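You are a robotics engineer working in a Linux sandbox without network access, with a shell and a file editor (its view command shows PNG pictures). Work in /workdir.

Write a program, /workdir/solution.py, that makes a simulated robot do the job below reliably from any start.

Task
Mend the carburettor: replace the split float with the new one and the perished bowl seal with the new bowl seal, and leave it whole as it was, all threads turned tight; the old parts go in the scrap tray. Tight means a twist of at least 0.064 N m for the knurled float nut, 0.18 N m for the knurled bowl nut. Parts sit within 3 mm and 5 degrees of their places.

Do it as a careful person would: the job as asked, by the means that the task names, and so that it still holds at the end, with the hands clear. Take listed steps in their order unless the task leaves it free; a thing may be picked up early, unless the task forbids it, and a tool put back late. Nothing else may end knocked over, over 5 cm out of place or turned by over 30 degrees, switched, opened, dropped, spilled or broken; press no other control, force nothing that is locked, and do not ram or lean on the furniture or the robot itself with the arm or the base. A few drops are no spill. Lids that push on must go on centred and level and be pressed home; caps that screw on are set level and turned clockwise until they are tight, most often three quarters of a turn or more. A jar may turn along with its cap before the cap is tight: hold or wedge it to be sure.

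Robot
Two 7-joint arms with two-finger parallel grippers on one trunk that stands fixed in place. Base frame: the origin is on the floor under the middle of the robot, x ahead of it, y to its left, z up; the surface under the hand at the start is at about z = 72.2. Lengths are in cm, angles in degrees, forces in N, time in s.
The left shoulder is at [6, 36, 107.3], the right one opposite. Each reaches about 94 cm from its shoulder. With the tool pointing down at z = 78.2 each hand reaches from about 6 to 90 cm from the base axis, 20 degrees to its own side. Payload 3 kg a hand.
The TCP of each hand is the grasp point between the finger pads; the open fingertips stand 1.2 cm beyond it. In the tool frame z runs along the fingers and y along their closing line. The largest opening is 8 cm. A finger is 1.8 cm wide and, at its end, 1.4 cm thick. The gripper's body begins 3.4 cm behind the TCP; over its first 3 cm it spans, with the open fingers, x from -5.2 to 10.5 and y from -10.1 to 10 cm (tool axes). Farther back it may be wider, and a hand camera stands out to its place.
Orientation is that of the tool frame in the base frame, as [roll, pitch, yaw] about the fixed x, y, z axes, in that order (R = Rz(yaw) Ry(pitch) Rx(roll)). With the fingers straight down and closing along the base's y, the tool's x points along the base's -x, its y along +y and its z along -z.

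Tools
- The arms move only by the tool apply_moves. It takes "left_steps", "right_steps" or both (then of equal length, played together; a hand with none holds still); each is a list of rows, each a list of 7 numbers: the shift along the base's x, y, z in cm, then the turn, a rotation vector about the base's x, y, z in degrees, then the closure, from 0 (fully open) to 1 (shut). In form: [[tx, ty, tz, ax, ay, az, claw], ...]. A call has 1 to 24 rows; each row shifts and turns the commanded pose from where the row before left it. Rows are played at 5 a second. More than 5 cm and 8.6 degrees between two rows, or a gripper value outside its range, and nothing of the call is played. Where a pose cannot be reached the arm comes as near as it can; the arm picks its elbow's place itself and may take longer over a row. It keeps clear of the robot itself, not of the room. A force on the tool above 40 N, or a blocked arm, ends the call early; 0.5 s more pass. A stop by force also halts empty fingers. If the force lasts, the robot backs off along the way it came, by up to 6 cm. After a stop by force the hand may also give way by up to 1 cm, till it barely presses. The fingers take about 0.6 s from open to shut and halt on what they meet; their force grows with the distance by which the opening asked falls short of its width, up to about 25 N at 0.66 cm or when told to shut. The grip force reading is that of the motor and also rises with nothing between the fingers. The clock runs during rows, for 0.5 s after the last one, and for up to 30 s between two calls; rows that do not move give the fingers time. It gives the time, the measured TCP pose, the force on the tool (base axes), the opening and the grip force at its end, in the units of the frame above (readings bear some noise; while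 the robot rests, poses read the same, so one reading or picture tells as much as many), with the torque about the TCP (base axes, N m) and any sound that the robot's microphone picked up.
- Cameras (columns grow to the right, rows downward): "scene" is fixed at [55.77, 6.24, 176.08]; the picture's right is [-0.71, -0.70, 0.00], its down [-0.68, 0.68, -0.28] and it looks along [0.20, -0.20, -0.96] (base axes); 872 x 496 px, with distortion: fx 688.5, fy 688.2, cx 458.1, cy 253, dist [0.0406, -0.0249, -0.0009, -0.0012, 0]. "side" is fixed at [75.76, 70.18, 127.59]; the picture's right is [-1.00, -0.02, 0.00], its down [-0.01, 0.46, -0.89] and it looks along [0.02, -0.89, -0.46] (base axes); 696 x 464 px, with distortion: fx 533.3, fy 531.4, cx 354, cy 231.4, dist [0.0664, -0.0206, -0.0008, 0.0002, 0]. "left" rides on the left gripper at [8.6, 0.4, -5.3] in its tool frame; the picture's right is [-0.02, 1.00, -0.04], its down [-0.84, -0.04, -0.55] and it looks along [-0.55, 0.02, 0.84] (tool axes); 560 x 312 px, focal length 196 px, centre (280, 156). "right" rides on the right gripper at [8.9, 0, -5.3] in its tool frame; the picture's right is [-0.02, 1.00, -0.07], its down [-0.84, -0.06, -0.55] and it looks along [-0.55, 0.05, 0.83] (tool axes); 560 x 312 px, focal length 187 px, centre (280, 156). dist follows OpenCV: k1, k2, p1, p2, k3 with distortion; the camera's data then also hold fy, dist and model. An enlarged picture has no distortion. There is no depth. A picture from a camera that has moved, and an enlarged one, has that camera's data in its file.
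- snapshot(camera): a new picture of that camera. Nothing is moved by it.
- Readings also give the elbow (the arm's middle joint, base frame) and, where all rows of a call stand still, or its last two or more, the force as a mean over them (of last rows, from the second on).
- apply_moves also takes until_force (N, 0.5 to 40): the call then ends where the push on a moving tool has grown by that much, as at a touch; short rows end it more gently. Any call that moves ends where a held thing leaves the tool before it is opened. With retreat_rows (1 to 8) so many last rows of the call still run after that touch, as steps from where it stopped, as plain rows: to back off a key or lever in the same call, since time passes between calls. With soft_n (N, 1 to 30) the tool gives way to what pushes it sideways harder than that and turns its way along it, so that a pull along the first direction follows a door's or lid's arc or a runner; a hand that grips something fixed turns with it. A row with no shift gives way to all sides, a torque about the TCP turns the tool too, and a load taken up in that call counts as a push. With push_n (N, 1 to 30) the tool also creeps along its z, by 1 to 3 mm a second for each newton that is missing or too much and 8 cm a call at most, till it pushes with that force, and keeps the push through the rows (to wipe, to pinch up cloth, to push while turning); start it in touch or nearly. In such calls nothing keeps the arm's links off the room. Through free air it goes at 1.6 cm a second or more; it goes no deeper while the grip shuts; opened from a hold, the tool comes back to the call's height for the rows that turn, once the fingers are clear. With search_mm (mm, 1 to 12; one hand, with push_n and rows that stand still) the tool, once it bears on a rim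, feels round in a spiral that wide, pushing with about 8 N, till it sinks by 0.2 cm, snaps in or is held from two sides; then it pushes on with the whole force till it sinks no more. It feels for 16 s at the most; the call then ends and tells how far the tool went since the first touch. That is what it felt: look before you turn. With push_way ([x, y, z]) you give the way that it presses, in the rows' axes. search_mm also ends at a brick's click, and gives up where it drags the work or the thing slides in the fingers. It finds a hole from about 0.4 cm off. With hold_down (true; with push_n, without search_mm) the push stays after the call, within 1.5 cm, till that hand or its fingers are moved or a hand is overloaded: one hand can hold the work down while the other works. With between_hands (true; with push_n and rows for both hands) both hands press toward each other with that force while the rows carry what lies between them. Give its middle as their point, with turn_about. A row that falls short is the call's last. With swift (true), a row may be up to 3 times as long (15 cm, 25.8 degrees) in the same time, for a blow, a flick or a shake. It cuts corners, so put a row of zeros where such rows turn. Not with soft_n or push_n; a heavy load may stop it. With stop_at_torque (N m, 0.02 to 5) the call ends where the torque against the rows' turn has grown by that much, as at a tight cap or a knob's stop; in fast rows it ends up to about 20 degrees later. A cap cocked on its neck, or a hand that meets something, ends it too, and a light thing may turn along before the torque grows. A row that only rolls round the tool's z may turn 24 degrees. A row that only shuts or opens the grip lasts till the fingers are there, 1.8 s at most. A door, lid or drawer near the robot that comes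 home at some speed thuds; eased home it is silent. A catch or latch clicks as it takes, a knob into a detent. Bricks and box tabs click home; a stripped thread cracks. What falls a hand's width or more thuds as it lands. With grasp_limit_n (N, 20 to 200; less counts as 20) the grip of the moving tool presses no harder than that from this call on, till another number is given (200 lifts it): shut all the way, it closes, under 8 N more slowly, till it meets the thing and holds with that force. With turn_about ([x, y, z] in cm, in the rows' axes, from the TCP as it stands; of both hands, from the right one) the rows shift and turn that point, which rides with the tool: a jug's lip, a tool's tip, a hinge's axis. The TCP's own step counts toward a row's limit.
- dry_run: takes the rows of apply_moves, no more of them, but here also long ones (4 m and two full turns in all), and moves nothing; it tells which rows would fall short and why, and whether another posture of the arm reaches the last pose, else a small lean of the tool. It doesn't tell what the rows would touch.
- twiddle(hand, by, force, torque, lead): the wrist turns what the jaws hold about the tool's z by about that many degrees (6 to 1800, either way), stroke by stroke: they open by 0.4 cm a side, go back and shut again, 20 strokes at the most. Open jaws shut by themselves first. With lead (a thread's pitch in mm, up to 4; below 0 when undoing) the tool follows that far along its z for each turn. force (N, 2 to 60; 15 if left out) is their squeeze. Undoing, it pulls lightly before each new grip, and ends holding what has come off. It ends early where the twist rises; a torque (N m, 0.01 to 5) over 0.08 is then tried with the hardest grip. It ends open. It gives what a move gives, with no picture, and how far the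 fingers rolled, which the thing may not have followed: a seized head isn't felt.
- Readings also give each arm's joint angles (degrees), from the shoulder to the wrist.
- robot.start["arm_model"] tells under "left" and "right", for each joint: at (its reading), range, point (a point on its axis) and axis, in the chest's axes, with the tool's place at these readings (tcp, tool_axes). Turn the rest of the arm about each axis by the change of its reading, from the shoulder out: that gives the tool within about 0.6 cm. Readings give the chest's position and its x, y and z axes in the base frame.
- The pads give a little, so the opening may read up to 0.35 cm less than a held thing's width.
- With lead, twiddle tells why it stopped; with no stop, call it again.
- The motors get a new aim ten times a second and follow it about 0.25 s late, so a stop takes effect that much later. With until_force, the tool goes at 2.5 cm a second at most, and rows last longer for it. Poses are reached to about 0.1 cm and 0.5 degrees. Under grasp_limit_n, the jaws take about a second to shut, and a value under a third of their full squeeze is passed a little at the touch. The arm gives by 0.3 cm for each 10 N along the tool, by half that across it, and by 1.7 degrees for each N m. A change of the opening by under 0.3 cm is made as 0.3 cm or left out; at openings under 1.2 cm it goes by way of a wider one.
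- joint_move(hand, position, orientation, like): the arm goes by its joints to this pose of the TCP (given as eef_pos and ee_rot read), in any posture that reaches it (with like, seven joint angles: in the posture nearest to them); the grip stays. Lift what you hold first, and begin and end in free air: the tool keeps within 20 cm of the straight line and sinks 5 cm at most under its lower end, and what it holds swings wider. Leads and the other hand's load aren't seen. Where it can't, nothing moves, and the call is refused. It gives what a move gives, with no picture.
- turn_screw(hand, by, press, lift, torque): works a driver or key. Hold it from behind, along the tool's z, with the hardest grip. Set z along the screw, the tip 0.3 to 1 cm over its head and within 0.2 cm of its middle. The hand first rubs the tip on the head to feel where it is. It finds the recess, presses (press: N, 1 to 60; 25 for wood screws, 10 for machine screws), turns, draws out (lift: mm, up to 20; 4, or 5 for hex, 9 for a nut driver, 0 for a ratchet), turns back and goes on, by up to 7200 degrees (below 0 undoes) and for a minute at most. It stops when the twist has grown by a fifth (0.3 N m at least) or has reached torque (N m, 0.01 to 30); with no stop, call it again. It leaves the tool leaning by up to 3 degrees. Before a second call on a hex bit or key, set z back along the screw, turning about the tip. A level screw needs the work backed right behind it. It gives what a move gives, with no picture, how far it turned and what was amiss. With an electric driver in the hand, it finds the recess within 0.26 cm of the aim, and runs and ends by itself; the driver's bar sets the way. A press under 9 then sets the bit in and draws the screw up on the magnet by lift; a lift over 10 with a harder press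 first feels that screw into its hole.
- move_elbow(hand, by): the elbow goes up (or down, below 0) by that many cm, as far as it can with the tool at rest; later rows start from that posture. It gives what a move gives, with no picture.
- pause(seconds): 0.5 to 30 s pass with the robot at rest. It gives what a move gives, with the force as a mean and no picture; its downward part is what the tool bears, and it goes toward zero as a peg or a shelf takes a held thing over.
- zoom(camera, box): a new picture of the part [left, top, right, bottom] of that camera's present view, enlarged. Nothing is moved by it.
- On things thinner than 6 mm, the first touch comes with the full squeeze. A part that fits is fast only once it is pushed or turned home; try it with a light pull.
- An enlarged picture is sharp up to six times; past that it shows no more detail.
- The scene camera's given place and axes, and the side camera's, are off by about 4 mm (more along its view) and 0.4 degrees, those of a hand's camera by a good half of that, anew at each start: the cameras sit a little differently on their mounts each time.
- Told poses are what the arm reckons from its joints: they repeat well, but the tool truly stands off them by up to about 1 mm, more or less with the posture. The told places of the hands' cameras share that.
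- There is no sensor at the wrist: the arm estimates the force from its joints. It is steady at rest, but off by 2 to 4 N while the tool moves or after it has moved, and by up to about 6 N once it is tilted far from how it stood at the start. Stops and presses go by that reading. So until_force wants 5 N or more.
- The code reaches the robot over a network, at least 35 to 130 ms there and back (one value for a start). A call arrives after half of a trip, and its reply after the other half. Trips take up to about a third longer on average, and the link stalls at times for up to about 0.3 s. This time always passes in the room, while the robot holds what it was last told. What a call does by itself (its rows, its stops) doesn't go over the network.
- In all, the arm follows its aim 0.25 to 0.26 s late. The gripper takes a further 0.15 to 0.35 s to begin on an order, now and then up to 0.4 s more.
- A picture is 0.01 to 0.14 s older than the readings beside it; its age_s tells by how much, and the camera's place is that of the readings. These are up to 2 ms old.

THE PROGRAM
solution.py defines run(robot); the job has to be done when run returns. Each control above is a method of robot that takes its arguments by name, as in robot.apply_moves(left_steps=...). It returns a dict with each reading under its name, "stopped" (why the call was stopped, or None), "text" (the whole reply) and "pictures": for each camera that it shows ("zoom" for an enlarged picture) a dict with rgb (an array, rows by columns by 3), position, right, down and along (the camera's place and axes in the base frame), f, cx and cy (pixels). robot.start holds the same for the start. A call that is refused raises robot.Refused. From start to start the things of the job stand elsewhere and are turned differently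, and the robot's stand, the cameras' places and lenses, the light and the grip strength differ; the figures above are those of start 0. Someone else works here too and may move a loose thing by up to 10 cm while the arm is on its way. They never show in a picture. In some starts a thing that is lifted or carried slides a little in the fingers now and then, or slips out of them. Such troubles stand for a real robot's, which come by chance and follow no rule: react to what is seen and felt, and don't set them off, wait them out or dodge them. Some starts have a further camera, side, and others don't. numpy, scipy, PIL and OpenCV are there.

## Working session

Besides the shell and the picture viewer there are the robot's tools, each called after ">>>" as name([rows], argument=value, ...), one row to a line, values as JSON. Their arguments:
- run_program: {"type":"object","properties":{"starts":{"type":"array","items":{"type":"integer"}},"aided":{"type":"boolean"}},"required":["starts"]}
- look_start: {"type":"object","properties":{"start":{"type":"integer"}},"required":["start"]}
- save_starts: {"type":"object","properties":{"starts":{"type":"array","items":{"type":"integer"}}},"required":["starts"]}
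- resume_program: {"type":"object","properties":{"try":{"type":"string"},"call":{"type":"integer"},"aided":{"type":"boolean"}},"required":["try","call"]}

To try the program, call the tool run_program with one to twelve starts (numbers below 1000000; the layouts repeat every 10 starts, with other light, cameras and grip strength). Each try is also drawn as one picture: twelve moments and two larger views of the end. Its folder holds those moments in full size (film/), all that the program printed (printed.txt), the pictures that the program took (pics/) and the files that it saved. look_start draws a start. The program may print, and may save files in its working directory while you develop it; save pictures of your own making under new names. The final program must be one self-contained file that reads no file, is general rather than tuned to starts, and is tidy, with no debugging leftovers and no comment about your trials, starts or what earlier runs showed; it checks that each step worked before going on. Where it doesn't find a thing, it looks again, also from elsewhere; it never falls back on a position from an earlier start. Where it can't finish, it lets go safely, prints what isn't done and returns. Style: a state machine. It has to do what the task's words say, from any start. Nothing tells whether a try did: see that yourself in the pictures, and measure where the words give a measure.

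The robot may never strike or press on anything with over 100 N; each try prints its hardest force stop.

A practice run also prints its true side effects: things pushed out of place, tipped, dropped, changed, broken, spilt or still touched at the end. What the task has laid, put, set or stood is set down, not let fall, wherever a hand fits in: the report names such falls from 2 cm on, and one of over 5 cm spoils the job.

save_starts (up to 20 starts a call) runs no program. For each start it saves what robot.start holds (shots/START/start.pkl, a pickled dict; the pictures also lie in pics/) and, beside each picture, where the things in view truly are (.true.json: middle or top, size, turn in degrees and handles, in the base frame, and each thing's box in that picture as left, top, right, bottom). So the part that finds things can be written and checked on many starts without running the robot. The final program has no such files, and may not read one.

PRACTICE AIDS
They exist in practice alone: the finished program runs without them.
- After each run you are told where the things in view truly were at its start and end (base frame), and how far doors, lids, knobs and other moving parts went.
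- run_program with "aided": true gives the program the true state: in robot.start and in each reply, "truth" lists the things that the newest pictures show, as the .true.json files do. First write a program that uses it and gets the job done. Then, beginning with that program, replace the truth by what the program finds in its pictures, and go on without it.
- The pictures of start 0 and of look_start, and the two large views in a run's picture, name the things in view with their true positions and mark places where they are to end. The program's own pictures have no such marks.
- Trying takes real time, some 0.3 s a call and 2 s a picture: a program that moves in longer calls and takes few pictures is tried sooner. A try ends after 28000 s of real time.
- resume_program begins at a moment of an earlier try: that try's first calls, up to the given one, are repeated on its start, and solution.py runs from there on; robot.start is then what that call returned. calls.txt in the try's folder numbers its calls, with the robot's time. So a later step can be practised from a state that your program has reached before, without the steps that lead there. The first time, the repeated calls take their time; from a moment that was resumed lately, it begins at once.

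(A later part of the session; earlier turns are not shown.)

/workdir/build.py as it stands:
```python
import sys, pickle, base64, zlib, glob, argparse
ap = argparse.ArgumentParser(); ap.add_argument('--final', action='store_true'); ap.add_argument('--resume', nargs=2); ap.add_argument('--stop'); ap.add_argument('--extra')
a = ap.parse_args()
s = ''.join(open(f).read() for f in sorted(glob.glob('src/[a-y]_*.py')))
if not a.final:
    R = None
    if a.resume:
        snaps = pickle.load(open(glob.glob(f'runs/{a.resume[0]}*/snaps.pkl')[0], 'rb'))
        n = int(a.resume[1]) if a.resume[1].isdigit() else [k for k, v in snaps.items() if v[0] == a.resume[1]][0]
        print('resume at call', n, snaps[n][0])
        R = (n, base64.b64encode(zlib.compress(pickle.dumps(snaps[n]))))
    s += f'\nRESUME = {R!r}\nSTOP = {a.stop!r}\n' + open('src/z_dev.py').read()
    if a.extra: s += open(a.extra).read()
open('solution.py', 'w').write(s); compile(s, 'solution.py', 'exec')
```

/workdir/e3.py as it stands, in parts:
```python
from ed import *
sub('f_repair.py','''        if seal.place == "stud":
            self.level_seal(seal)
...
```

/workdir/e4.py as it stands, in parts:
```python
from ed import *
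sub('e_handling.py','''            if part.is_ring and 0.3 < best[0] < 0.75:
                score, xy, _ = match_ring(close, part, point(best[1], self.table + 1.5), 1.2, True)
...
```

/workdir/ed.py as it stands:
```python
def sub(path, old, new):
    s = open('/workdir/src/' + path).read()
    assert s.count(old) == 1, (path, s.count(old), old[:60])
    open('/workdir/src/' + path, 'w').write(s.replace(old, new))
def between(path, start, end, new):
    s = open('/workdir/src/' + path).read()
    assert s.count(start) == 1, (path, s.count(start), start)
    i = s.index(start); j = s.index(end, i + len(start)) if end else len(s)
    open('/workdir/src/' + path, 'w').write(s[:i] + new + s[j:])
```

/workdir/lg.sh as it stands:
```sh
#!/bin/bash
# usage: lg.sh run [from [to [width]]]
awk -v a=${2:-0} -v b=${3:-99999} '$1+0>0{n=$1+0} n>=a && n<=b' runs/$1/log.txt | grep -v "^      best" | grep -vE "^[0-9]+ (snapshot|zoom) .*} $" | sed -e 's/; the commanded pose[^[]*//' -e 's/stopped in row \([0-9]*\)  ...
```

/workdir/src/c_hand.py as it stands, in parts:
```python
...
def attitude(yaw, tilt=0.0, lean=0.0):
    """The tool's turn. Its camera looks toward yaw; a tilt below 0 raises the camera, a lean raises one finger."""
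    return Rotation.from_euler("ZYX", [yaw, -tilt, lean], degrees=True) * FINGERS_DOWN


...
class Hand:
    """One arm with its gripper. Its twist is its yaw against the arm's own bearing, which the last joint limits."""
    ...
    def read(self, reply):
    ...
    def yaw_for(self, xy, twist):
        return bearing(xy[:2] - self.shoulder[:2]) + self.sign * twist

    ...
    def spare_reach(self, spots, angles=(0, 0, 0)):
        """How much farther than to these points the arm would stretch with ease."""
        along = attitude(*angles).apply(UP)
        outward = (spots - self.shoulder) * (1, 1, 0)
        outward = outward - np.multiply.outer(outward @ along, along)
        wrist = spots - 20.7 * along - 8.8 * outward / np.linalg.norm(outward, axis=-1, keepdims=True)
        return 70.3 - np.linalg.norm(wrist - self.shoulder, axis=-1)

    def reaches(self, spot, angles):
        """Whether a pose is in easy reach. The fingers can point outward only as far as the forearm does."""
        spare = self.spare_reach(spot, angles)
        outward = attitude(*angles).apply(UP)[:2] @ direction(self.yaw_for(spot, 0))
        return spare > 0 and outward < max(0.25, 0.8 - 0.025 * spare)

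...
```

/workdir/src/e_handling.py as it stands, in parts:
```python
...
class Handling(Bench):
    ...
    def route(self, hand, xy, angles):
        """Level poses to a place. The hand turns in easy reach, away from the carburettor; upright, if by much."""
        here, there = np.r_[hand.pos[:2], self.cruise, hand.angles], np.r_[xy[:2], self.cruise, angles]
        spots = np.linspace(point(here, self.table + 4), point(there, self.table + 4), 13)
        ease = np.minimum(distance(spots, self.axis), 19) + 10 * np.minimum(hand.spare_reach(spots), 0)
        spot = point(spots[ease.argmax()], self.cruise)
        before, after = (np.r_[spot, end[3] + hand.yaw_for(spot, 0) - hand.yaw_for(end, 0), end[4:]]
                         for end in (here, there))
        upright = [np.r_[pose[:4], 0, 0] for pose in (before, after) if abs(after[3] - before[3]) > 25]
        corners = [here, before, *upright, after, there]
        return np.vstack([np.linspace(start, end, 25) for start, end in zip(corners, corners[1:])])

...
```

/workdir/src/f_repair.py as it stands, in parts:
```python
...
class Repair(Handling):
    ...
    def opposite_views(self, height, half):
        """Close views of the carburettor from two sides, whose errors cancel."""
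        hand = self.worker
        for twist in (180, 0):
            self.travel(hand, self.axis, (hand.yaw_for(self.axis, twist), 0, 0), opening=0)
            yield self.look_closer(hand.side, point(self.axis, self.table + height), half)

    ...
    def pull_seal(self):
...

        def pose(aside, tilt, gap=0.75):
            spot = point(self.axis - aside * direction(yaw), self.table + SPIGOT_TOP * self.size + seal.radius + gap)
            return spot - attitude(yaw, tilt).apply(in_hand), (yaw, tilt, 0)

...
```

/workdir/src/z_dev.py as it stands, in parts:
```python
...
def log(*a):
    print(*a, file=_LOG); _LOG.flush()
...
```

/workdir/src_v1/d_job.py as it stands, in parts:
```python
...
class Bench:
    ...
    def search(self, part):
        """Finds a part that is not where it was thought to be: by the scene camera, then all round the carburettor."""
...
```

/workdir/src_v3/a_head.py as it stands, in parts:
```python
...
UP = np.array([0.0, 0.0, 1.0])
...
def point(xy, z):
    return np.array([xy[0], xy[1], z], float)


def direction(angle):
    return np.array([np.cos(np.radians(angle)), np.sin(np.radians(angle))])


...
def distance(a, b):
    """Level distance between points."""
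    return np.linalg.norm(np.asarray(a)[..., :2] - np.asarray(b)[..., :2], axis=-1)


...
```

```bash
cd /workdir && Q=F ./lg.sh 048_start1 222 234 330; echo; ./lg.sh 048_start7 231 238 220; for s in 18 26; do grep "passed its limit" runs/048_start$s/log.txt | cut -c1-260; done
```

```text
222 feel<lower<grip_across R n4 d[-0,0,-1] o6.2 uf5.0 p [74.71,-3.54,78.08] a [124,-40,0.2] w 6.24 q [34,64,-1,64,-46,61,-64]  
223 grip<hold<grip_across R n1 d[0,0,0] o0.0  p [74.7,-3.55,78.08] a [124,-40,0.2] w 5.37 q [34,64,-1,64,-46,61,-64]   [OS [74.6,-3.4,78] t0 y-96]
224 feel<pull_seal<cyc R n15 d[-0.01,0,4.3] o0.0 uf30 p [74.75,-3.6,82.37] a [124,-40,0.2] w 5.34 q [34,59,-1,67,-45,62,-66]   [OS [74.7,-3.5,82.4] t0 y-96]
225 move<pull_seal<cyc R n14 d[-0.09,-0.17,-0.13] o0.0  p [74.59,-3.73,82.25] a [95.3,37.7,-0.1] w 5.34 q [-9,62,38,80,7,41,-90]   [OS [74.6,-3.6,82.3] t78 y-160]
226 move<pull_seal<cyc R n1 d[0.12,-0.98,-0.01] o0.0  p [74.65,-4.67,82.28] a [95.5,44.4,-0.1] w 3.39 q [-14,64,43,81,10,41,-95] r1 the held thing left the tool[OS [74.7,-4.4,81.5] t89 y-176]
227 move<pull_seal<cyc R n11 d[1,-9.86,2.34] o0.0  p [75.66,-14.56,84.65] a [95.2,-40,-0.1] w 2.37 q [28,59,-2,62,-36,78,-56]   [OS [75.7,-15.3,84.3] t6 y-129]
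     REL [0.34,0.03,0.74] tilt 6 w 2.37 dz -0.35
228 travel<set_down<put_aside R n24 d[-10.33,27.07,-9.09] o0.0  p [66.69,8.45,75.37] a [114.1,-39.8,-0.1] w 2.37 q [46,86,-1,26,-36,85,-60] right hand out of reach,approached as far as the arm can: row 9 (row 9: the arm is stretched; short by 1.0 cm and 1.0 degrees)  [OS [67,7.8,75] t6 y-110]
229 travel<set_down<put_aside R n19 d[-1.36,4.07,0.18] o0.0  p [66.27,9.27,75.41] a [115.2,-39.8,-0.2] w 2.37 q [47,86,-2,26,-35,85,-60] right hand out of reach,approached as far as the arm can: row 1 (row 1: the arm is stretched; short by 3.0 cm and 2.0 degrees)  [OS [66.6,8.7,75] t6 y-109]
230 travel<set_down<put_aside R n19 d[-0.94,3.25,0.14] o0.0  p [66.06,9.56,75.43] a [115.2,-39.7,-0.4] w 2.37 q [48,86,-6,27,-31,84,-61] right hand out of reach,approached as far as the arm can: row 1 (row 1: the arm is stretched; short by 3.0 cm and 2.0 degrees)  [OS [66.3,8.9,75.1] t6 y-109]
RESULT 0.75 FAIL 0 the right hand does not reach [65.3 12.5 72.7] ['pull_seal','pa'] 230
231 grip<recover<cyc R n1 d[0,0,0] o0.0  p [66.05,9.56,75.42] a [115.2,-39.7,-0.3] w 2.37 q [48,86,-6,27,-31,84,-61]   [OS [66.3,8.9,75] t6 y-109]
     REL [0.27,0.06,0.77] tilt 6 w 2.37 dz -0.42
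232 travel<set_down<put_aside R n24 d[6.25,-36.55,5.06] o0.0  p [72.26,-26.91,80.5] a [136.9,-0.2,0] w 2.37 q [-5,43,14,98,-15,41,-120]   [OS [72.5,-27.1,79.8] t46 y-98]
233 travel<set_down<put_aside R n13 d[4.47,-26.11,-5.12] o0.0  p [76.72,-53.04,75.4] a [116.5,-39.7,-0.2] w 2.37 q [9,57,-24,92,-48,20,-75]   [OS [77,-53.7,75] t6 y-108]
234 feel<lower<lower R n9 d[0.04,-0.05,-2.12] o0.0 uf5.0 p [76.77,-53.19,73.24] a [116.5,-39.8,0] w 2.37 q [8,60,-24,90,-48,19,-74]   [OS [77.1,-53.8,72.9] t6 y-108]

231 feel<lower<lay_seal R n24 d[0.01,0.02,-5.83] o0.0 uf5.0 p [70.02,-9.56,83.17] a [112.5,-0,-12.9] F [0.6,0,0] w 0.43   [OS [72.6,-8.5,82.7] t13 y-22]
232 move<lay_seal<cyc R n1 d[-0.03,0.02,0.05] o0.0  p [69.89,-9.52,83.18] a [112.5,-0,-13] F [0,0.9,0.3] w 0.43   [OS [72.5,-8.5,82.7] t13 y-22]
233 move<lay_seal<cyc R n1 d[0.03,-0,-0.01] o0.0  p [70.01,-9.53,83.17] a [112.5,-0,-12.9] F [0,0.5,0.9] w 0.43   [OS [72.6,-8.5,82.7] t13 y-22]
234 feel<lower<lay_seal R n5 d[-0.03,0,-1.1] o0.0 uf5.0 p [69.94,-9.55,82.15] a [112.5,-0,-12.9] F [-0.7,0.1,1.9] w 0.43 r5 the force on the tool passed its limit at 40 N (the readings are from after the stop)[OS [72.6,-
235 feel<lower<lay_seal R n1 d[0.01,0.02,-0.08] o0.0 uf5.0 p [69.95,-9.54,82.14] a [112.5,-0,-13.1] F [-0.9,-0.3,3.7] w 0.43  
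236 grip<release<lay_seal R n1 d[0,0,0] o1.0  p [69.93,-9.55,82.13] a [112.5,-0,-13.3] F [-1.7,-1,3.7] w 1.03   [OS [72.6,-8.5,80.1] t0 y-22]
237 move<lay_seal<cyc R n9 d[0.01,0.01,5.01] o1.0  p [69.94,-9.49,87.06] a [112.5,-0,-13] F [0.2,0.8,-0.3] w 1.03  
238 move<rise<travel R n2 d[-0.01,0.02,4.44] o1.0  p [69.94,-9.49,91.58] a [112.5,-0,-13.1] F [-0.4,-1.4,0.9] w 1.03  
235 431.6 feel<press_seal<cyc L n13 d[-0.06, 0.05, -1.68] o5.0 {'until_force': 29} p [73.86, 0.3, 80.05] a [-133.7, -35.4, 0.0] F [-0.4, 0.3, 7.5] w 5.0 g 0.1 q [28, 60, 10, 69, -54, 57, -69] stopped in row 5 (left hand): the force on the tool passed its limit
811 1590.5 feel<press_seal<cyc R n13 d[-0.04, -0.05, -1.64] o5.2 {'until_force': 29} p [74.84, -0.51, 81.5] a [124.0, -35.1, -0.1] F [-2.4, -0.4, 4.5] w 5.2 g 0.5 q [52, 67, -31, 61, -8, 58, -81] stopped in row 6 (right hand): the force on the tool passed its 
```

```bash
cd /workdir && cat > t1.py <<'E'
exec(open('src/a_head.py').read()+open('src/b_vision.py').read()+open('src/c_hand.py').read())
h=Hand.__new__(Hand); h.sign=1; h.shoulder=np.array([6,-36,107.3])
for p,a in (((66.06,9.56,75.43),(115.2,-39.7,0)),((65.3,12.5,72.7),(115.2,-40,0)),((66.69,8.45,75.37),(114,-40,0)),((74.71,-3.54,78.08),(124,-40,0))):
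    print(h.spare_reach(np.array(p),a),h.reaches(np.array(p),a))
import re,glob
R=[]
for f in glob.glob('runs/04[5-8]_*/log.txt'):
    for l in open(f):
        m=re.search(r' ([LR]) n\d+ .* p (\[.*?\]) a (\[.*?\]) .* q (\[.*?\])',l)
        if m:
            h.sign=1 if m[1]=='R' else -1; h.shoulder=np.array([6,-36*h.sign,107.3]); p,a,q=np.array(eval(m[2])),eval(m[3]),eval(m[4])
            if q[3]<50:
                out=attitude(*a).apply(UP)[:2]@direction(h.yaw_for(p,0)); R.append((h.spare_reach(p,a),out,q[3],q[5],q[4]))
R=np.array(R)
for lo,hi in ((-1,0.1),(0.1,0.3),(0.3,0.5),(0.5,1)):
    for e0,e1 in ((0,30),(30,40),(40,50)):
        m=(R[:,1]>lo)&(R[:,1]<=hi)&(R[:,2]>=e0)&(R[:,2]<e1)
        if m.any(): print(lo,hi,e0,m.sum(),np.round(np.percentile(R[m,0],[0,50,100]),1))
E
python3 t1.py
```

```text
-2.0221105435403075 False
-4.298057969877476 False
-1.9828543958189613 False
2.4113227752518327 True
-1 0.1 0 77 [-2.  -1.9 -1.7]
-1 0.1 30 13 [-1.9 -1.9 -1.7]
-1 0.1 40 2 [-0.1 -0.1 -0.1]
0.1 0.3 40 2 [-0.2 -0.1 -0.1]
```

```bash
cd /workdir && cat > e5.py <<'E'
from ed import *
between('e_handling.py','''        spots = np.linspace(point(here''','''        upright = [np.r_''','''
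        def carried(end, spot):
            return end[3] + hand.yaw_for(spot, 0) - hand.yaw_for(end, 0), *end[4:]

        def ease(spot):
            spare = min(hand.spare_reach(spot, turn) for turn in (carried(here, spot), (0, 0, 0), carried(there, spot)))
            return min(distance(spot, self.axis), 19) + 10 * min(spare, 0)

        pivot = max(np.linspace(point(here, self.table + 4), point(there, self.table + 4), 13), key=ease)
        before, after = (np.r_[pivot[:2], self.cruise, carried(end, pivot)] for end in (here, there))
''')
sub('f_repair.py','gap=0.75):','gap=0.85):')
E
python3 e5.py; ./lg.sh 048_start7 338 362 200 | grep -v "swing\|snapshot"
```

```text
338 grip<hold<pick R n1 d[0,0,0] o0.0  p [65.48,10.62,74.2] a [76.6,-0,0.1] F [1,0.3,1.2] w 0.41   [OS [68.1,9.9,73.2] t0 y122]
339 move<travel<lay_seal R n1 d[0.01,0.01,2.74] o0.0  p [65.46,10.58,76.92] a [76.6,-0,0.1] F [0.3,-1.6,1.1] w 0.41   [OS [68.1,9.9,75.9] t0 y122]
340 travel<lay_seal<cyc R n16 d[4.48,-20.13,11.95] o0.0  p [69.92,-9.48,88.86] a [112.2,-0.1,-13.1] F [-0.3,0.1,0.4] w 0.41   [OS [72.5,-8.5,88.4] t13 y156]
341 feel<lower<lay_seal R n24 d[0.02,-0.02,-5.8] o0.0 uf5.0 p [70.01,-9.51,83.11] a [112.2,-0.1,-13.1] F [0.8,0.3,0.9] w 0.0 r24 the held thing left the tool[OS [73.2,-8.3,80.6] t23 y155]
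!!!!! TROUBLE the part slipped out of the fingers 341
342 grip<release<recover R n1 d[0,0,0] o0.9  p [70.01,-9.51,83.11] a [112.2,-0.1,-13.1] F [0.8,0.3,0.9] w 1.01  
343 feel<recover<cyc R n8 d[0,0,3] o0.9 uf20 p [69.97,-9.49,86.13] a [112.2,-0.1,-13.1] F [0.5,2.1,0.2] w 1.01  
344 move<rise<recover R n3 d[-0.02,0.01,5.41] o0.9  p [69.98,-9.57,91.52] a [112.2,-0.2,-13.1] F [-0.1,0.4,0.5] w 1.01  
345 travel<ring_on_stud<_m R n8 d[0.56,4.67,0] o8.0  p [70.53,-4.8,91.55] a [119.6,-35.1,-0.3] F [-0.6,1.1,-0.3] w 7.99  
  RING 0.83 [73.3,-8.23] (20,)
348 travel<ring_on_stud<_m R n1 d[0,-0.03,-0.01] o8.0  p [70.48,-4.89,91.53] a [120.6,-34.9,0.5] F [-0.1,0.3,-0.3] w 7.99  
  RING 0.83 [73.4,-8.23] (20,)
351 travel<ring_on_stud<_m R n1 d[0.03,0.02,0] o8.0  p [70.52,-4.81,91.53] a [119.6,-35,-0.4] F [0.2,-0.6,-0.8] w 7.99  
  RING 0.83 [73.4,-8.23] (20,)
354 travel<grip_across<level_seal R n22 d[3.07,-3.33,0] o6.7  p [73.53,-8.13,91.55] a [-159.5,-44,-0.1] F [0.1,0.8,1.2] w 6.7  
355 move<grip_across<level_seal R n2 d[0.03,-0.01,-3.84] o6.7  p [73.67,-8.21,87.74] a [-159.5,-44.1,-0] F [0.1,0.4,1.7] w 6.7  
356 feel<lower<grip_across R n24 d[-0.03,0.02,-5.81] o6.7 uf5.0 p [73.68,-8.21,82.71] a [-159.5,-44,0] F [-2.1,-1.2,1.9] w 6.7 r23 TOUCH
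357 feel<lower<grip_across R n14 d[-0.08,0.05,-2.01] o6.7 uf5.0 p [73.66,-8.2,82.7] a [-159.5,-44,0] F [-1.1,0.8,0.8] w 6.7 r3 TOUCH
!!!!! TROUBLE the fingers met something on their way to the OS 357
358 feel<recover<cyc R n8 d[0,0,3] o6.7 uf20 p [73.65,-8.14,85.69] a [-159.5,-44,0] F [-0.4,-1.9,0.9] w 6.7  
359 move<rise<recover R n3 d[-0,0.03,5.84] o6.7  p [73.64,-8.17,91.51] a [-159.5,-44,0] F [0.4,0.7,1.2] w 6.7  
360 travel<ring_on_stud<_m R n22 d[-3.11,3.3,0.01] o8.0  p [70.54,-4.89,91.6] a [119.9,-35,0.3] F [-0.1,1.5,-1] w 7.99  
  RING 0.84 [73.3,-8.23] (20,)
```

```bash
cd /workdir && ./lg.sh 048_start7 366 392 170 | grep -v "swing\|snapshot"; grep "=====" runs/048_start7/log.txt | tail -1
```

```text
366 travel<grip_across<level_seal R n22 d[2.96,-3.31,-0.01] o6.7  p [73.44,-8.05,91.51] a [-159.5,-44.4,0.1] F [-0.3,0.7,1.7] w 6.7  
367 move<grip_across<level_seal R n2 d[0.03,-0.05,-3.82] o6.7  p [73.51,-8.25,87.69] a [-159.5,-44.4,-0] F [0.9,0.4,1.1] w 6.7  
368 feel<lower<grip_across R n24 d[-0,0.04,-6] o6.7 uf5.0 p [73.57,-8.23,81.73] a [-159.5,-44.4,0.1] F [-0.1,0.2,0.7] w 6.7  
369 feel<lower<grip_across R n4 d[-0,0.01,-1] o6.7 uf5.0 p [73.52,-8.22,80.71] a [-159.5,-44.4,-0] F [0.7,0.3,0.3] w 6.7  
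370 grip<hold<grip_across R n1 d[0,0,0] o0.0  p [73.51,-8.12,80.77] a [-159.3,-44.5,-0] F [0,3.9,1.6] w 5.81   [OS [73.2,-8.3,80.7] t23 y155]
371 feel<level_seal<press_seal R n8 d[-0.01,0.04,3.03] o0.0 uf15 p [73.51,-8.14,83.76] a [-159.3,-44.4,0.1] F [0.2,0.9,0.6] w 5.81   [OS [73.2,-8.3,83.7] t24 y155]
372 move<level_seal<press_seal R n11 d[-0.79,-0.51,0] o0.0  p [72.71,-8.7,83.77] a [119.7,-44.2,-0.2] F [0.7,1,-0.1] w 5.81   [OS [72.6,-8.4,83.8] t24 y74]
373 feel<level_seal<press_seal R n21 d[0,0.03,-3] o0.0 uf14 p [72.85,-8.87,81.24] a [119.6,-44.2,-0.5] F [-2.5,-2.6,7.9] w 5.81   [OS [72.7,-8.6,81.2] t23 y75]
374 grip<release<level_seal R n1 d[0,0,0] o6.7  p [72.85,-8.86,81.24] a [119.6,-44.3,-0.5] F [-1.6,1.1,-0.7] w 6.71   [OS [72.6,-8.4,80.1] t0 y75]
375 move<rise<travel R n7 d[0.13,-0.22,16.76] o6.7  p [72.9,-8.89,97.52] a [120,-43.8,0] F [0.1,1.1,-1.2] w 6.71  
377 travel<ring_on_stud<_m R n22 d[7.85,3.82,-13.78] o8.0  p [70.57,-4.8,91.56] a [120,-34.9,0.4] F [-0.4,1,-1.1] w 7.99  
  RING 0.64 [72.7,-8.33] (None,)
380 travel<press_seal<cyc R n2 d[2,-3.52,-0.02] o5.3  p [72.58,-8.3,91.56] a [120.1,-35.1,-0.3] F [-1.2,0.6,-0.9] w 5.29  
381 move<press_seal<cyc R n1 d[-0.01,-0.02,-2.73] o5.3  p [72.55,-8.35,88.8] a [120.2,-35.2,-0.3] F [-0.8,0.6,-1.5] w 5.29  
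382 feel<lower<press_seal R n23 d[0,0,-5.69] o5.3 uf5.0 p [72.54,-8.35,83.05] a [120.1,-35.1,-0.3] F [-1.1,0.4,0.6] w 5.29  
383 move<press_seal<cyc R n1 d[0.01,0,-0.03] o5.3  p [72.54,-8.36,83.05] a [120.1,-35.1,-0.3] F [-1.1,0.4,0.6] w 5.29  
384 feel<press_seal<cyc R n22 d[0.01,0.01,-2.84] o5.3 uf29 p [72.65,-8.22,81.89] a [120.2,-35.1,-0.2] F [-1.1,1.2,3.7] w 5.31 r22 TOUCH
385 move<rise<press_seal R n4 d[0,0,9.64] o5.3  p [72.47,-8.34,91.32] a [120.2,-35.1,-0.2] F [-0.8,1.1,-1] w 5.29  
386 travel<grip_across<pull_seal R n1 d[0.06,-0.4,0] o6.7  p [72.66,-8.74,91.45] a [119.8,-39.9,-0.3] F [0.5,1.3,-1.2] w 6.7  
387 move<grip_across<pull_seal R n2 d[0.02,0.06,-4.27] o6.7  p [72.66,-8.68,87.12] a [119.8,-39.9,-0.3] F [-2.2,1.9,-0.5] w 6.7  
388 feel<lower<grip_across R n24 d[0.02,0.03,-5.96] o6.7 uf5.0 p [72.66,-8.67,81.17] a [119.8,-39.9,-0.3] F [0.6,0.2,0] w 6.7  
389 feel<lower<grip_across R n4 d[0,0,-0.99] o6.7 uf5.0 p [72.66,-8.65,80.16] a [119.8,-39.9,-0.2] F [-1.3,0.3,-0.3] w 6.7  
390 grip<hold<grip_across R n1 d[0,0,0] o0.0  p [72.66,-8.66,80.17] a [119.8,-39.9,-0.2] F [-1.2,0.3,-0.3] w 5.8   [OS [72.5,-8.5,80.2] t0 y75]
391 feel<pull_seal<cyc R n17 d[-0.01,-0.01,4.82] o0.0 uf30 p [72.63,-8.66,84.9] a [119.8,-39.8,-0.2] F [-0.4,1.3,-1.3] w 5.8   [OS [72.5,-8.5,84.9] t0 y75]
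392 move<pull_seal<cyc R n14 d[-0.03,-0.01,-0.12] o0.0  p [72.68,-8.66,84.75] a [92.7,37.3,0] F [-0.1,0.9,0.8] w 5.8   [OS [72.7,-8.7,85] t77 y15]
===== scrap the split float call 172 axis [72.6, -8.43] table 72.99 size 1.134 front 170.0 real 362
```

```bash
cd /workdir && cat > e6.py <<'E'
from ed import *
sub('f_repair.py','''        hand = self.worker
        tcp = middle - attitude(*angles).apply([-0.15, 0, -0.15])
''','''        hand, ahead = self.worker, direction(angles[0])
        room_for_palm = ahead * max((self.axis - middle[:2]) @ ahead - 0.45, 0)
        tcp = middle + point(room_for_palm, 0) - attitude(*angles).apply([-0.15, 0, -0.15])
''')
E
python3 e6.py; python3 build.py --extra x4.py; cp -r src src_v4
```

```text
(no output)
```

>>> run_program(starts=[0,1,2,3,4,5,6,7,8,9,22,27], aided=true)

```text
start 0: the program ran to its end; ended at 1145 s after 592 calls; force stops 0; side effects: none; picture: runs/049_start0/film.png
truly, at the start (base frame, cm): new bowl seal middle [72.4, -37.3, 72.4], turned -91.0 degrees; new float middle [78.5, -31.0, 73.0], turned -96.0 degrees; float bowl middle [71.2, -14.6, 80.7], turned -105.0 degrees; knurled bowl nut middle [71.2, -14.6, 83.9], turned 50.0 degrees; perished bowl seal middle [71.2, -14.6, 78.6], turned -105.0 degrees; carb scrap top [88.2, 11.3, 72.6], turned -113.0 degrees
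truly, at the end (base frame, cm): new bowl seal middle [71.2, -14.6, 78.6], turned -55.0 degrees; new float middle [71.2, -14.6, 80.1], turned -18.0 degrees; float bowl middle [71.2, -14.7, 80.7], turned -135.0 degrees; knurled bowl nut middle [71.2, -14.6, 83.8], turned 68.0 degrees; split float middle [85.5, 8.4, 73.3], turned -113.0 degrees; perished bowl seal middle [88.8, 14.3, 72.8], turned -99.0 degrees; carb scrap top [87.9, 11.4, 72.6], turned -113.0 degrees
INJECT perished bowl seal 6.3 17.3 | 234 Trouble in 'take off the perished seal': the part slipped out of the fingers
INJECT new bowl seal 6.0 11.4 | 275 Trouble in 'lay on the new seal': the part slipped out of the fingers
INJECT new float 7.5 15.8 | 323 Trouble in 'fit the new float': the part slipped out of the fingers
INJECT fibre washer 14.1 0.1 | 463 Trouble in 'fit the fibre washer': the part slipped out of the fingers
The carburettor is mended, and the old parts are in the scrap tray.
real 1373

start 1: the program ran to its end; ended at 995 s after 517 calls; force stops 0; side effects: none; picture: runs/049_start1/film.png
truly, at the start (base frame, cm): new bowl seal middle [79.2, -23.8, 71.6], turned -63.0 degrees; new float middle [70.2, -28.8, 72.2], turned -82.0 degrees; float bowl middle [74.6, -3.4, 80.2], turned -95.0 degrees; knurled bowl nut middle [74.6, -3.4, 83.5], turned -95.0 degrees; perished bowl seal middle [74.6, -3.4, 78.0], turned -95.0 degrees; carb scrap top [84.7, 21.8, 71.8], turned -111.0 degrees; scrap tray middle [84.7, 21.8, 72.5], turned -111.0 degrees; leaflet middle [100.5, -18.2, 84.2], turned -84.0 degrees
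truly, at the end (base frame, cm): new bowl seal middle [74.6, -3.5, 78.0], turned -60.0 degrees; new float middle [74.6, -3.4, 79.6], turned -62.0 degrees; float bowl middle [74.6, -3.4, 80.3], turned -97.0 degrees; knurled bowl nut middle [74.6, -3.4, 83.5], turned -134.0 degrees; split float middle [82.2, 18.9, 72.6], turned -57.0 degrees; perished bowl seal middle [85.4, 25.1, 72.0], turned -136.0 degrees; carb scrap top [84.8, 21.9, 71.8], turned -111.0 degrees
INJECT bowl nut 14.4 0.0 | 83 Trouble in 'take off the bowl nut': the part slipped out of the fingers
INJECT float nut 3.8 20.4 | 200 Trouble in 'take off the float nut': the part slipped out of the fingers
INJECT new bowl seal 9.8 2.6 | 299 Trouble in 'lay on the new seal': the part slipped out of the fingers
The carburettor is mended, and the old parts are in the scrap tray.
real 1173

start 2: the program ran to its end; ended at 812 s after 452 calls; force stops 0; side effects: none; picture: runs/049_start2/film.png
truly, at the start (base frame, cm): new bowl seal middle [72.9, -16.9, 72.5], turned -98.0 degrees; new float middle [75.3, 0.1, 73.1], turned -109.0 degrees; float bowl middle [73.9, 9.5, 81.3], turned -87.0 degrees; fibre washer middle [73.9, 9.5, 83.5], turned -87.0 degrees; knurled bowl nut middle [73.9, 9.5, 84.7], turned -17.0 degrees; perished bowl seal middle [73.9, 9.5, 79.0], turned -87.0 degrees; carb scrap top [81.5, 40.5, 72.8], turned -74.0 degrees
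truly, at the end (base frame, cm): new bowl seal middle [73.9, 9.5, 79.0], turned -74.0 degrees; new float middle [73.9, 9.4, 80.6], turned -129.0 degrees; float bowl middle [73.6, 8.4, 82.4], turned 3.0 degrees; fibre washer middle [68.1, 30.8, 72.6], turned 52.0 degrees; knurled bowl nut middle [68.6, 27.2, 73.1], turned 113.0 degrees; split float middle [80.8, 36.4, 73.6], turned 129.0 degrees; perished bowl seal middle [79.3, 43.3, 73.0], turned 11.0 degrees; carb scrap top [81.5, 40.5, 72.8], turned -74.0 degrees
INJECT fibre washer 3.7 27.9 | 99 Trouble in 'take off the fibre washer': the part slipped out of the fingers
INJECT new float 1.5 27.7 | 271 Trouble in 'fit the new float': the new float found nothing to rest on
INJECT float bowl 16.9 0.0 | 399 Trouble in 'fit the bowl': the part slipped out of the fingers
405 Trouble in 'fit the bowl': the fingers met something on their way to the float bowl
411 Trouble in 'fit the bowl': the fingers met something on their way to the float bowl
417 Trouble in 'fit the bowl': the fingers met something on their way to the float bowl
423 Trouble in 'fit the bowl': the fingers met something on their way to the float bowl
429 Trouble in 'fit the bowl': the fingers met something on their way to the float bowl
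436 Trouble in 'fit the bowl': the fingers met something on their way to the float bowl
442 Trouble in 'fit the bowl': the fingers met something on their way to the float bowl
448 Trouble in 'fit the bowl': the fingers met something on their way to the float bowl
Not done: fit the bowl, fit the fibre washer, start the bowl nut, tighten the bowl nut, take the hands away
real 886

start 3: the program ran to its end; ended at 1086 s after 649 calls; force stops 0; side effects: none; picture: runs/049_start3/film.png
truly, at the start (base frame, cm): new bowl seal middle [68.9, -19.8, 73.1], turned -70.0 degrees; new float middle [67.4, -6.0, 73.7], turned -85.0 degrees; float bowl middle [72.3, 8.7, 82.4], turned -88.0 degrees; fibre washer middle [72.3, 8.7, 84.8], turned -88.0 degrees; knurled bowl nut middle [72.3, 8.7, 85.9], turned 173.0 degrees; perished bowl seal middle [72.3, 8.7, 80.0], turned -88.0 degrees; carb scrap top [79.0, 36.0, 73.2], turned -102.0 degrees
truly, at the end (base frame, cm): new bowl seal middle [72.4, 8.7, 80.0], turned -43.0 degrees; new float middle [72.3, 8.7, 81.7], turned -54.0 degrees; float bowl middle [72.3, 8.6, 82.4], turned -54.0 degrees; fibre washer middle [72.3, 8.7, 84.8], turned -89.0 degrees; knurled bowl nut middle [72.3, 8.7, 85.8], turned 177.0 degrees; split float middle [77.5, 29.2, 74.9], turned -170.0 degrees; perished bowl seal middle [76.8, 30.6, 75.2], turned 100.0 degrees; carb scrap top [79.0, 36.0, 73.2], turned -102.0 degrees
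INJECT float bowl 14.6 0.0 | 99 Trouble in 'take off the bowl': the part slipped out of the fingers
INJECT split float 5.3 20.6 | 194 Trouble in 'scrap the split float': the part slipped out of the fingers
INJECT perished bowl seal 10.2 20.7 | 338 Trouble in 'take off the perished seal': the part slipped out of the fingers
INJECT new bowl seal 1.2 23.1 | INJECT new float 13.1 0.0 | 457 Trouble in 'fit the new float': the part slipped out of the fingers
The carburettor is mended, and the old parts are in the scrap tray.
real 1274

start 4: the program ran to its end; ended at 885 s after 480 calls; force stops 0; side effects: none; picture: runs/049_start4/film.png
truly, at the start (base frame, cm): new bowl seal middle [73.2, -4.2, 72.9], turned -104.0 degrees; new float middle [78.4, 13.4, 73.5], turned -132.0 degrees; float bowl middle [72.4, 20.6, 81.8], turned -79.0 degrees; knurled bowl nut middle [72.4, 20.6, 85.1], turned 38.0 degrees; perished bowl seal middle [72.4, 20.6, 79.5], turned -79.0 degrees; carb scrap top [75.2, 51.0, 73.1], turned -67.0 degrees; scrap tray middle [75.2, 51.0, 73.7], turned -67.0 degrees
truly, at the end (base frame, cm): new bowl seal middle [72.5, 20.5, 79.5], turned -84.0 degrees; new float middle [72.4, 20.6, 81.1], turned -128.0 degrees; float bowl middle [72.4, 20.6, 81.8], turned -138.0 degrees; knurled bowl nut middle [72.4, 20.6, 85.1], turned -118.0 degrees; split float middle [74.5, 46.9, 73.9], turned 137.0 degrees; perished bowl seal middle [72.6, 53.5, 73.3], turned 22.0 degrees; carb scrap top [75.2, 50.9, 73.1], turned -67.0 degrees
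INJECT float nut 7.7 10.5 | 157 Trouble in 'take off the float nut': the part slipped out of the fingers
INJECT perished bowl seal 1.7 30.6 | INJECT new float 5.0 19.0 | 253 Trouble in 'fit the new float': the part slipped out of the fingers
INJECT float nut 4.2 17.1 | 295 Trouble in 'start the float nut': the part slipped out of the fingers
The carburettor is mended, and the old parts are in the scrap tray.
real 1005

start 5: the program ran to its end; ended at 1035 s after 559 calls; force stops 0; side effects: none; picture: runs/049_start5/film.png
truly, at the start (base frame, cm): new bowl seal middle [77.1, -29.1, 72.7], turned -109.0 degrees; new float middle [64.2, -29.9, 73.3], turned -91.0 degrees; float bowl middle [74.0, -7.5, 81.5], turned -99.0 degrees; fibre washer middle [74.0, -7.5, 83.8], turned -99.0 degrees; knurled bowl nut middle [74.0, -7.5, 84.8], turned -99.0 degrees; perished bowl seal middle [74.0, -7.5, 79.3], turned -99.0 degrees; carb scrap top [88.2, 16.1, 72.9], turned -88.0 degrees; scrap tray middle [88.2, 16.1, 73.7], turned -88.0 degrees
truly, at the end (base frame, cm): new bowl seal middle [74.0, -7.5, 79.3], turned -92.0 degrees; new float middle [74.0, -7.5, 80.9], turned -75.0 degrees; float bowl middle [73.9, -7.4, 81.5], turned -99.0 degrees; fibre washer middle [74.0, -7.5, 83.8], turned -93.0 degrees; knurled bowl nut middle [74.0, -7.5, 84.8], turned 58.0 degrees; split float middle [86.7, 12.6, 73.8], turned -104.0 degrees; perished bowl seal middle [87.8, 19.9, 73.1], turned -41.0 degrees; carb scrap top [88.1, 16.1, 72.9], turned -87.0 degrees
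INJECT split float 1.6 18.5 | 236 Trouble in 'scrap the perished seal': the fingers shut to 0.0 cm instead of on the perished bowl seal
INJECT float nut 14.8 0.2 | 354 Trouble in 'start the float nut': the part slipped out of the fingers
The carburettor is mended, and the old parts are in the scrap tray.
real 1182

start 6: the program ran to its end; ended at 955 s after 493 calls; force stops 0; side effects: none; picture: runs/049_start6/film.png
truly, at the start (base frame, cm): new bowl seal middle [70.4, -26.7, 73.0], turned -88.0 degrees; new float middle [78.1, -20.3, 73.6], turned -144.0 degrees; float bowl middle [74.8, -0.8, 82.1], turned -95.0 degrees; fibre washer middle [74.8, -0.8, 84.4], turned -95.0 degrees; knurled bowl nut middle [74.8, -0.8, 85.6], turned 88.0 degrees; perished bowl seal middle [74.8, -0.8, 79.7], turned -95.0 degrees; carb scrap top [85.9, 28.4, 73.1], turned -92.0 degrees
truly, at the end (base frame, cm): new bowl seal middle [74.8, -0.8, 79.7], turned -67.0 degrees; new float middle [74.9, -0.8, 81.4], turned -169.0 degrees; float bowl middle [74.8, -0.8, 82.1], turned -96.0 degrees; fibre washer middle [74.9, -0.8, 84.4], turned -85.0 degrees; knurled bowl nut middle [74.8, -0.8, 85.4], turned -168.0 degrees; split float middle [83.5, 25.5, 74.0], turned -44.0 degrees; perished bowl seal middle [84.5, 32.4, 73.3], turned -119.0 degrees; carb scrap top [85.9, 28.4, 73.1], turned -92.0 degrees
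INJECT bowl nut 1.3 32.9 | 424 Trouble in 'start the bowl nut': the part slipped out of the fingers
The carburettor is mended, and the old parts are in the scrap tray.
real 1096

start 7: the program ran to its end; ended at 1099 s after 615 calls; force stops 1, the hardest at 40 N; side effects: none; picture: runs/049_start7/film.png
truly, at the start (base frame, cm): new bowl seal middle [73.5, -24.8, 73.2], turned -85.0 degrees; new float middle [65.0, -23.9, 73.8], turned -87.0 degrees; float bowl middle [72.6, -8.5, 82.5], turned -99.0 degrees; fibre washer middle [72.6, -8.5, 85.0], turned -99.0 degrees; knurled bowl nut middle [72.6, -8.5, 86.1], turned 164.0 degrees; perished bowl seal middle [72.6, -8.5, 80.1], turned -99.0 degrees; carb scrap top [87.3, 18.7, 73.3], turned -83.0 degrees
truly, at the end (base frame, cm): new bowl seal middle [72.7, -8.5, 80.1], turned -104.0 degrees; new float middle [72.7, -8.5, 81.8], turned -176.0 degrees; float bowl middle [72.7, -8.5, 82.5], turned -57.0 degrees; fibre washer middle [72.7, -8.5, 85.0], turned -90.0 degrees; knurled bowl nut middle [72.6, -8.5, 86.0], turned 60.0 degrees; split float middle [85.6, 15.5, 74.2], turned -25.0 degrees; perished bowl seal middle [85.5, 22.7, 73.5], turned -118.0 degrees; carb scrap top [87.3, 18.7, 73.3], turned -83.0 degrees
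INJECT bowl nut 6.2 17.8 | 72 Trouble in 'take off the bowl nut': the part slipped out of the fingers
87 Trouble in 'take off the fibre washer': the part slipped out of the fingers
INJECT split float 5.3 19.3 | 191 Trouble in 'scrap the split float': the part slipped out of the fingers
INJECT float bowl 10.4 14.5 | 388 Trouble in 'fit the bowl': the part slipped out of the fingers
The carburettor is mended, and the old parts are in the scrap tray.
real 1245

start 8: the program ran to its end; ended at 1165 s after 591 calls; force stops 0; side effects: none; picture: runs/049_start8/film.png
truly, at the start (base frame, cm): new bowl seal middle [68.2, -29.1, 71.7], turned -69.0 degrees; new float middle [84.3, -12.5, 72.3], turned -110.0 degrees; float bowl middle [73.8, 0.5, 80.6], turned -95.0 degrees; knurled bowl nut middle [73.8, 0.5, 83.9], turned -95.0 degrees; perished bowl seal middle [73.8, 0.5, 78.3], turned -95.0 degrees; carb scrap top [84.0, 27.1, 71.9], turned -103.0 degrees
truly, at the end (base frame, cm): new bowl seal middle [73.9, 0.6, 78.3], turned -48.0 degrees; new float middle [73.9, 0.5, 79.9], turned -130.0 degrees; float bowl middle [73.8, 0.5, 80.6], turned -95.0 degrees; knurled bowl nut middle [73.8, 0.5, 83.9], turned -45.0 degrees; split float middle [79.5, 22.8, 73.6], turned -33.0 degrees; perished bowl seal middle [83.9, 30.0, 72.1], turned -128.0 degrees; carb scrap top [84.0, 27.1, 71.9], turned -103.0 degrees
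INJECT bowl nut 3.8 18.8 | 93 Trouble in 'take off the bowl nut': the part slipped out of the fingers
INJECT split float 4.4 24.3 | 207 Trouble in 'scrap the split float': the part slipped out of the fingers
INJECT perished bowl seal 2.3 28.6 | 347 Trouble in 'scrap the perished seal': the part slipped out of the fingers
The carburettor is mended, and the old parts are in the scrap tray.
real 1330

start 9: the program ran to its end; ended at 1423 s after 1035 calls; force stops 0; side effects: none; picture: runs/049_start9/film.png
truly, at the start (base frame, cm): new bowl seal middle [80.2, -4.8, 71.2], turned -112.0 degrees; new float middle [70.8, -2.6, 71.8], turned -96.0 degrees; float bowl middle [73.7, 13.8, 80.0], turned -84.0 degrees; fibre washer middle [73.7, 13.8, 82.3], turned -84.0 degrees; knurled bowl nut middle [73.7, 13.8, 83.4], turned -76.0 degrees; perished bowl seal middle [73.7, 13.8, 77.7], turned -84.0 degrees; carb scrap top [81.5, 43.9, 71.4], turned -90.0 degrees
truly, at the end (base frame, cm): new bowl seal middle [80.2, -4.8, 71.2], turned -112.0 degrees; new float middle [70.8, -2.6, 71.8], turned -96.0 degrees; float bowl middle [67.0, 54.8, 73.1], turned -49.0 degrees; fibre washer middle [64.4, 40.9, 71.2], turned -61.0 degrees; knurled float nut middle [62.3, 24.8, 72.0], turned -144.0 degrees; knurled bowl nut middle [67.0, 31.3, 71.8], turned -162.0 degrees; split float middle [78.4, 33.2, 72.8], turned -144.0 degrees; perished bowl seal middle [73.7, 13.8, 77.7], turned -84.0 degrees; carb scrap top [81.5, 43.9, 71.4], turned -90.0 degrees
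INJECT fibre washer 2.7 28.4 | 87 Trouble in 'take off the fibre washer': the part slipped out of the fingers
INJECT float bowl 16.8 0.1 | 101 Trouble in 'take off the bowl': the part slipped out of the fingers
INJECT float nut 3.8 18.7 | 171 Trouble in 'take off the float nut': the part slipped out of the fingers
INJECT split float 5.1 20.1 | 189 Trouble in 'scrap the split float': the part slipped out of the fingers
319 Trouble in 'scrap the split float': the split float could not be picked up
421 Trouble in 'scrap the split float': the split float could not be picked up
525 Trouble in 'scrap the split float': the split float could not be picked up
623 Trouble in 'scrap the split float': the split float could not be picked up
727 Trouble in 'scrap the split float': the split float could not be picked up
831 Trouble in 'scrap the split float': the split float could not be picked up
930 Trouble in 'scrap the split float': the split float could not be picked up
1033 Trouble in 'scrap the split float': the split float could not be picked up
Not done: scrap the split float, take off the perished seal, scrap the perished seal, lay on the new seal, press the new seal home, fit the new float, start the float nut, tighten the float nut, fit the bowl, fit the fibre washer, start the bowl nut, tighten the bowl nut, take the hands away
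real 1523

start 22: the program ran to its end; ended at 1064 s after 687 calls; force stops 0; side effects: none; picture: runs/049_start22/film.png
truly, at the start (base frame, cm): new bowl seal middle [72.9, -16.9, 72.5], turned -98.0 degrees; new float middle [75.3, 0.1, 73.1], turned -109.0 degrees; float bowl middle [73.9, 9.5, 81.3], turned -87.0 degrees; fibre washer middle [73.9, 9.5, 83.5], turned -87.0 degrees; knurled bowl nut middle [73.9, 9.5, 84.7], turned -17.0 degrees; perished bowl seal middle [73.9, 9.5, 79.0], turned -87.0 degrees; carb scrap top [81.5, 40.5, 72.8], turned -74.0 degrees
truly, at the end (base frame, cm): new bowl seal middle [73.9, 9.4, 79.0], turned -78.0 degrees; new float middle [70.7, 5.0, 73.7], turned -41.0 degrees; float bowl middle [68.6, 52.9, 74.4], turned -71.0 degrees; fibre washer middle [66.5, -7.7, 72.5], turned -132.0 degrees; knurled float nut middle [66.1, 36.3, 72.8], turned 83.0 degrees; knurled bowl nut middle [69.6, 27.8, 73.1], turned 111.0 degrees; split float middle [81.3, 36.8, 73.6], turned 130.0 degrees; perished bowl seal middle [80.0, 43.5, 73.0], turned 22.0 degrees; carb scrap top [81.6, 40.5, 72.8], turned -74.0 degrees
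INJECT split float 5.0 19.0 | 163 Trouble in 'scrap the split float': the part slipped out of the fingers
INJECT new float 15.3 0.0 | 300 Trouble in 'fit the new float': the part slipped out of the fingers
321 Trouble in 'fit the new float': the fingers met something on their way to the new float
374 Trouble in 'fit the new float': the fingers met something on their way to the new float
425 Trouble in 'fit the new float': the fingers met something on their way to the new float
477 Trouble in 'fit the new float': the fingers met something on their way to the new float
528 Trouble in 'fit the new float': the fingers met something on their way to the new float
579 Trouble in 'fit the new float': the fingers met something on their way to the new float
631 Trouble in 'fit the new float': the fingers met something on their way to the new float
683 Trouble in 'fit the new float': the fingers met something on their way to the new float
Not done: fit the new float, start the float nut, tighten the float nut, fit the bowl, fit the fibre washer, start the bowl nut, tighten the bowl nut, take the hands away
real 1175

start 27: the program ran to its end; ended at 913 s after 471 calls; force stops 0; side effects: none; picture: runs/049_start27/film.png
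truly, at the start (base frame, cm): new bowl seal middle [73.5, -24.8, 73.2], turned -85.0 degrees; new float middle [65.0, -23.9, 73.8], turned -87.0 degrees; float bowl middle [72.6, -8.5, 82.5], turned -99.0 degrees; fibre washer middle [72.6, -8.5, 85.0], turned -99.0 degrees; knurled bowl nut middle [72.6, -8.5, 86.1], turned 164.0 degrees; perished bowl seal middle [72.6, -8.5, 80.1], turned -99.0 degrees; carb scrap top [87.3, 18.7, 73.3], turned -83.0 degrees
truly, at the end (base frame, cm): new bowl seal middle [72.7, -8.4, 80.1], turned -103.0 degrees; new float middle [72.6, -8.5, 81.8], turned -176.0 degrees; float bowl middle [72.6, -8.5, 82.5], turned -100.0 degrees; fibre washer middle [72.6, -8.5, 85.0], turned -98.0 degrees; knurled bowl nut middle [72.6, -8.5, 86.0], turned -28.0 degrees; split float middle [85.9, 15.6, 74.2], turned -37.0 degrees; perished bowl seal middle [86.1, 22.8, 73.5], turned -119.0 degrees; carb scrap top [87.3, 18.7, 73.3], turned -83.0 degrees
INJECT float nut 2.7 40.5 | 159 Trouble in 'take off the float nut': the part slipped out of the fingers
The carburettor is mended, and the old parts are in the scrap tray.
real 1048
```

```bash
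cd /workdir && ./lg.sh 049_start9 187 250 190 | grep -v "swing\|snapshot\|rise<\|feel<lower<lower" | sed 's/ F \[[^]]*\]//' | head -70
```

```text
189 travel<set_down<scrap L n24 d[4.62,19.63,-10.1] o0.0  p [78.36,33.41,76.13] a [-96.9,-0,0] w 0.0   [split float [78.4,33.2,72.8] t35 y-144]
!!!!! TROUBLE scrap the split float the part slipped out of the fingers
190 grip<release<recover L n1 d[0,0,0] o0.9  p [78.36,33.41,76.13] a [-96.9,-0,0] w 0.99  
191 feel<recover L n8 d[0,-0,3.01] o0.9 uf20 p [78.36,33.43,79.15] a [-96.9,-0,0] w 0.99  
===== take off the split float call 192 axis [73.74,13.77] table 71.04 size 1.063 front 186.0 real 364
193 travel<look_for<search_table L n12 d[0.02,-0.04,0.02] o8.0  p [78.35,33.38,88.71] a [-1.9,0.1,-0.1] w 8.01  
  SPOT split float 0.58 table [78.67,32.75] floor 0.0  130
206 travel<look_for<search_table L n7 d[8.45,-0.28,-16.58] o8.0  p [77.4,33.39,88.71] a [-2,-0.2,-0.3] w 8.01  
  SPOT split float 0.61 table [78.6,32.71] floor 0.0  130
212 travel<look_for<search_table L n4 d[-12.06,-2.55,-0] o8.0  p [65.3,30.82,88.74] a [-5.3,0.3,0.1] w 8.01  
  SPOT split float 0.65 table [77.97,33.12] floor 0.0  150
===== scrap the split float call 217 axis [73.74,13.77] table 71.04 size 1.063 front 186.0 real 393
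218 travel<approach<pick L n7 d[12.65,2.3,-0.02] o6.0  p [77.98,33.16,88.66] a [-29.9,0.1,-0.1] w 6.01  
  SPOT split float 0.6 table [78.4,32.88] floor 0.0  120
224 travel<approach<pick L n8 d[0.42,-0.26,0.02] o6.0  p [78.46,32.81,88.72] a [30,-0,-0.1] w 6.01  
  SPOT split float 0.55 table [78.89,32.95] floor 0.0  None
229 travel<approach<pick L n24 d[0.03,-0.04,-0.01] o6.0  p [78.46,32.87,88.72] a [-159.6,-0.2,0] w 6.01  
230 travel<approach<pick L n3 d[0.43,0.14,0] o6.0  p [78.91,32.92,88.68] a [177.5,0.1,0.1] w 6.01  
  SPOT split float 0.51 table [77.96,33.01] floor 0.0  40
236 travel<approach<pick L n24 d[0.01,-0.03,0] o6.0  p [78.94,32.92,88.72] a [3.5,-0.1,-0.1] w 6.01  
237 travel<approach<pick L n5 d[-0.95,0.09,0] o6.0  p [77.95,33.01,88.71] a [40.5,-0.1,-0] w 6.01  
  SPOT split float 0.58 table [78.87,33.02] floor 0.0  None
242 travel<approach<pick L n24 d[-0.01,0,-0.01] o6.0  p [77.9,33.02,88.63] a [-145.7,-0,0] w 6.01  
243 travel<approach<pick L n5 d[0.92,0.01,0] o6.0  p [78.85,32.98,88.7] a [177.6,-0,-0.1] w 6.01  
  SPOT split float 0.51 table [78.11,33.07] floor 0.0  40
249 travel<approach<pick L n24 d[0,-0.02,0.02] o6.0  p [78.89,32.96,88.69] a [2.6,-0,0.4] w 6.01  
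250 travel<approach<pick L n5 d[-0.74,0.09,0] o6.0  p [78.16,33.11,88.68] a [39.8,-0,0.2] w 6.01  
```

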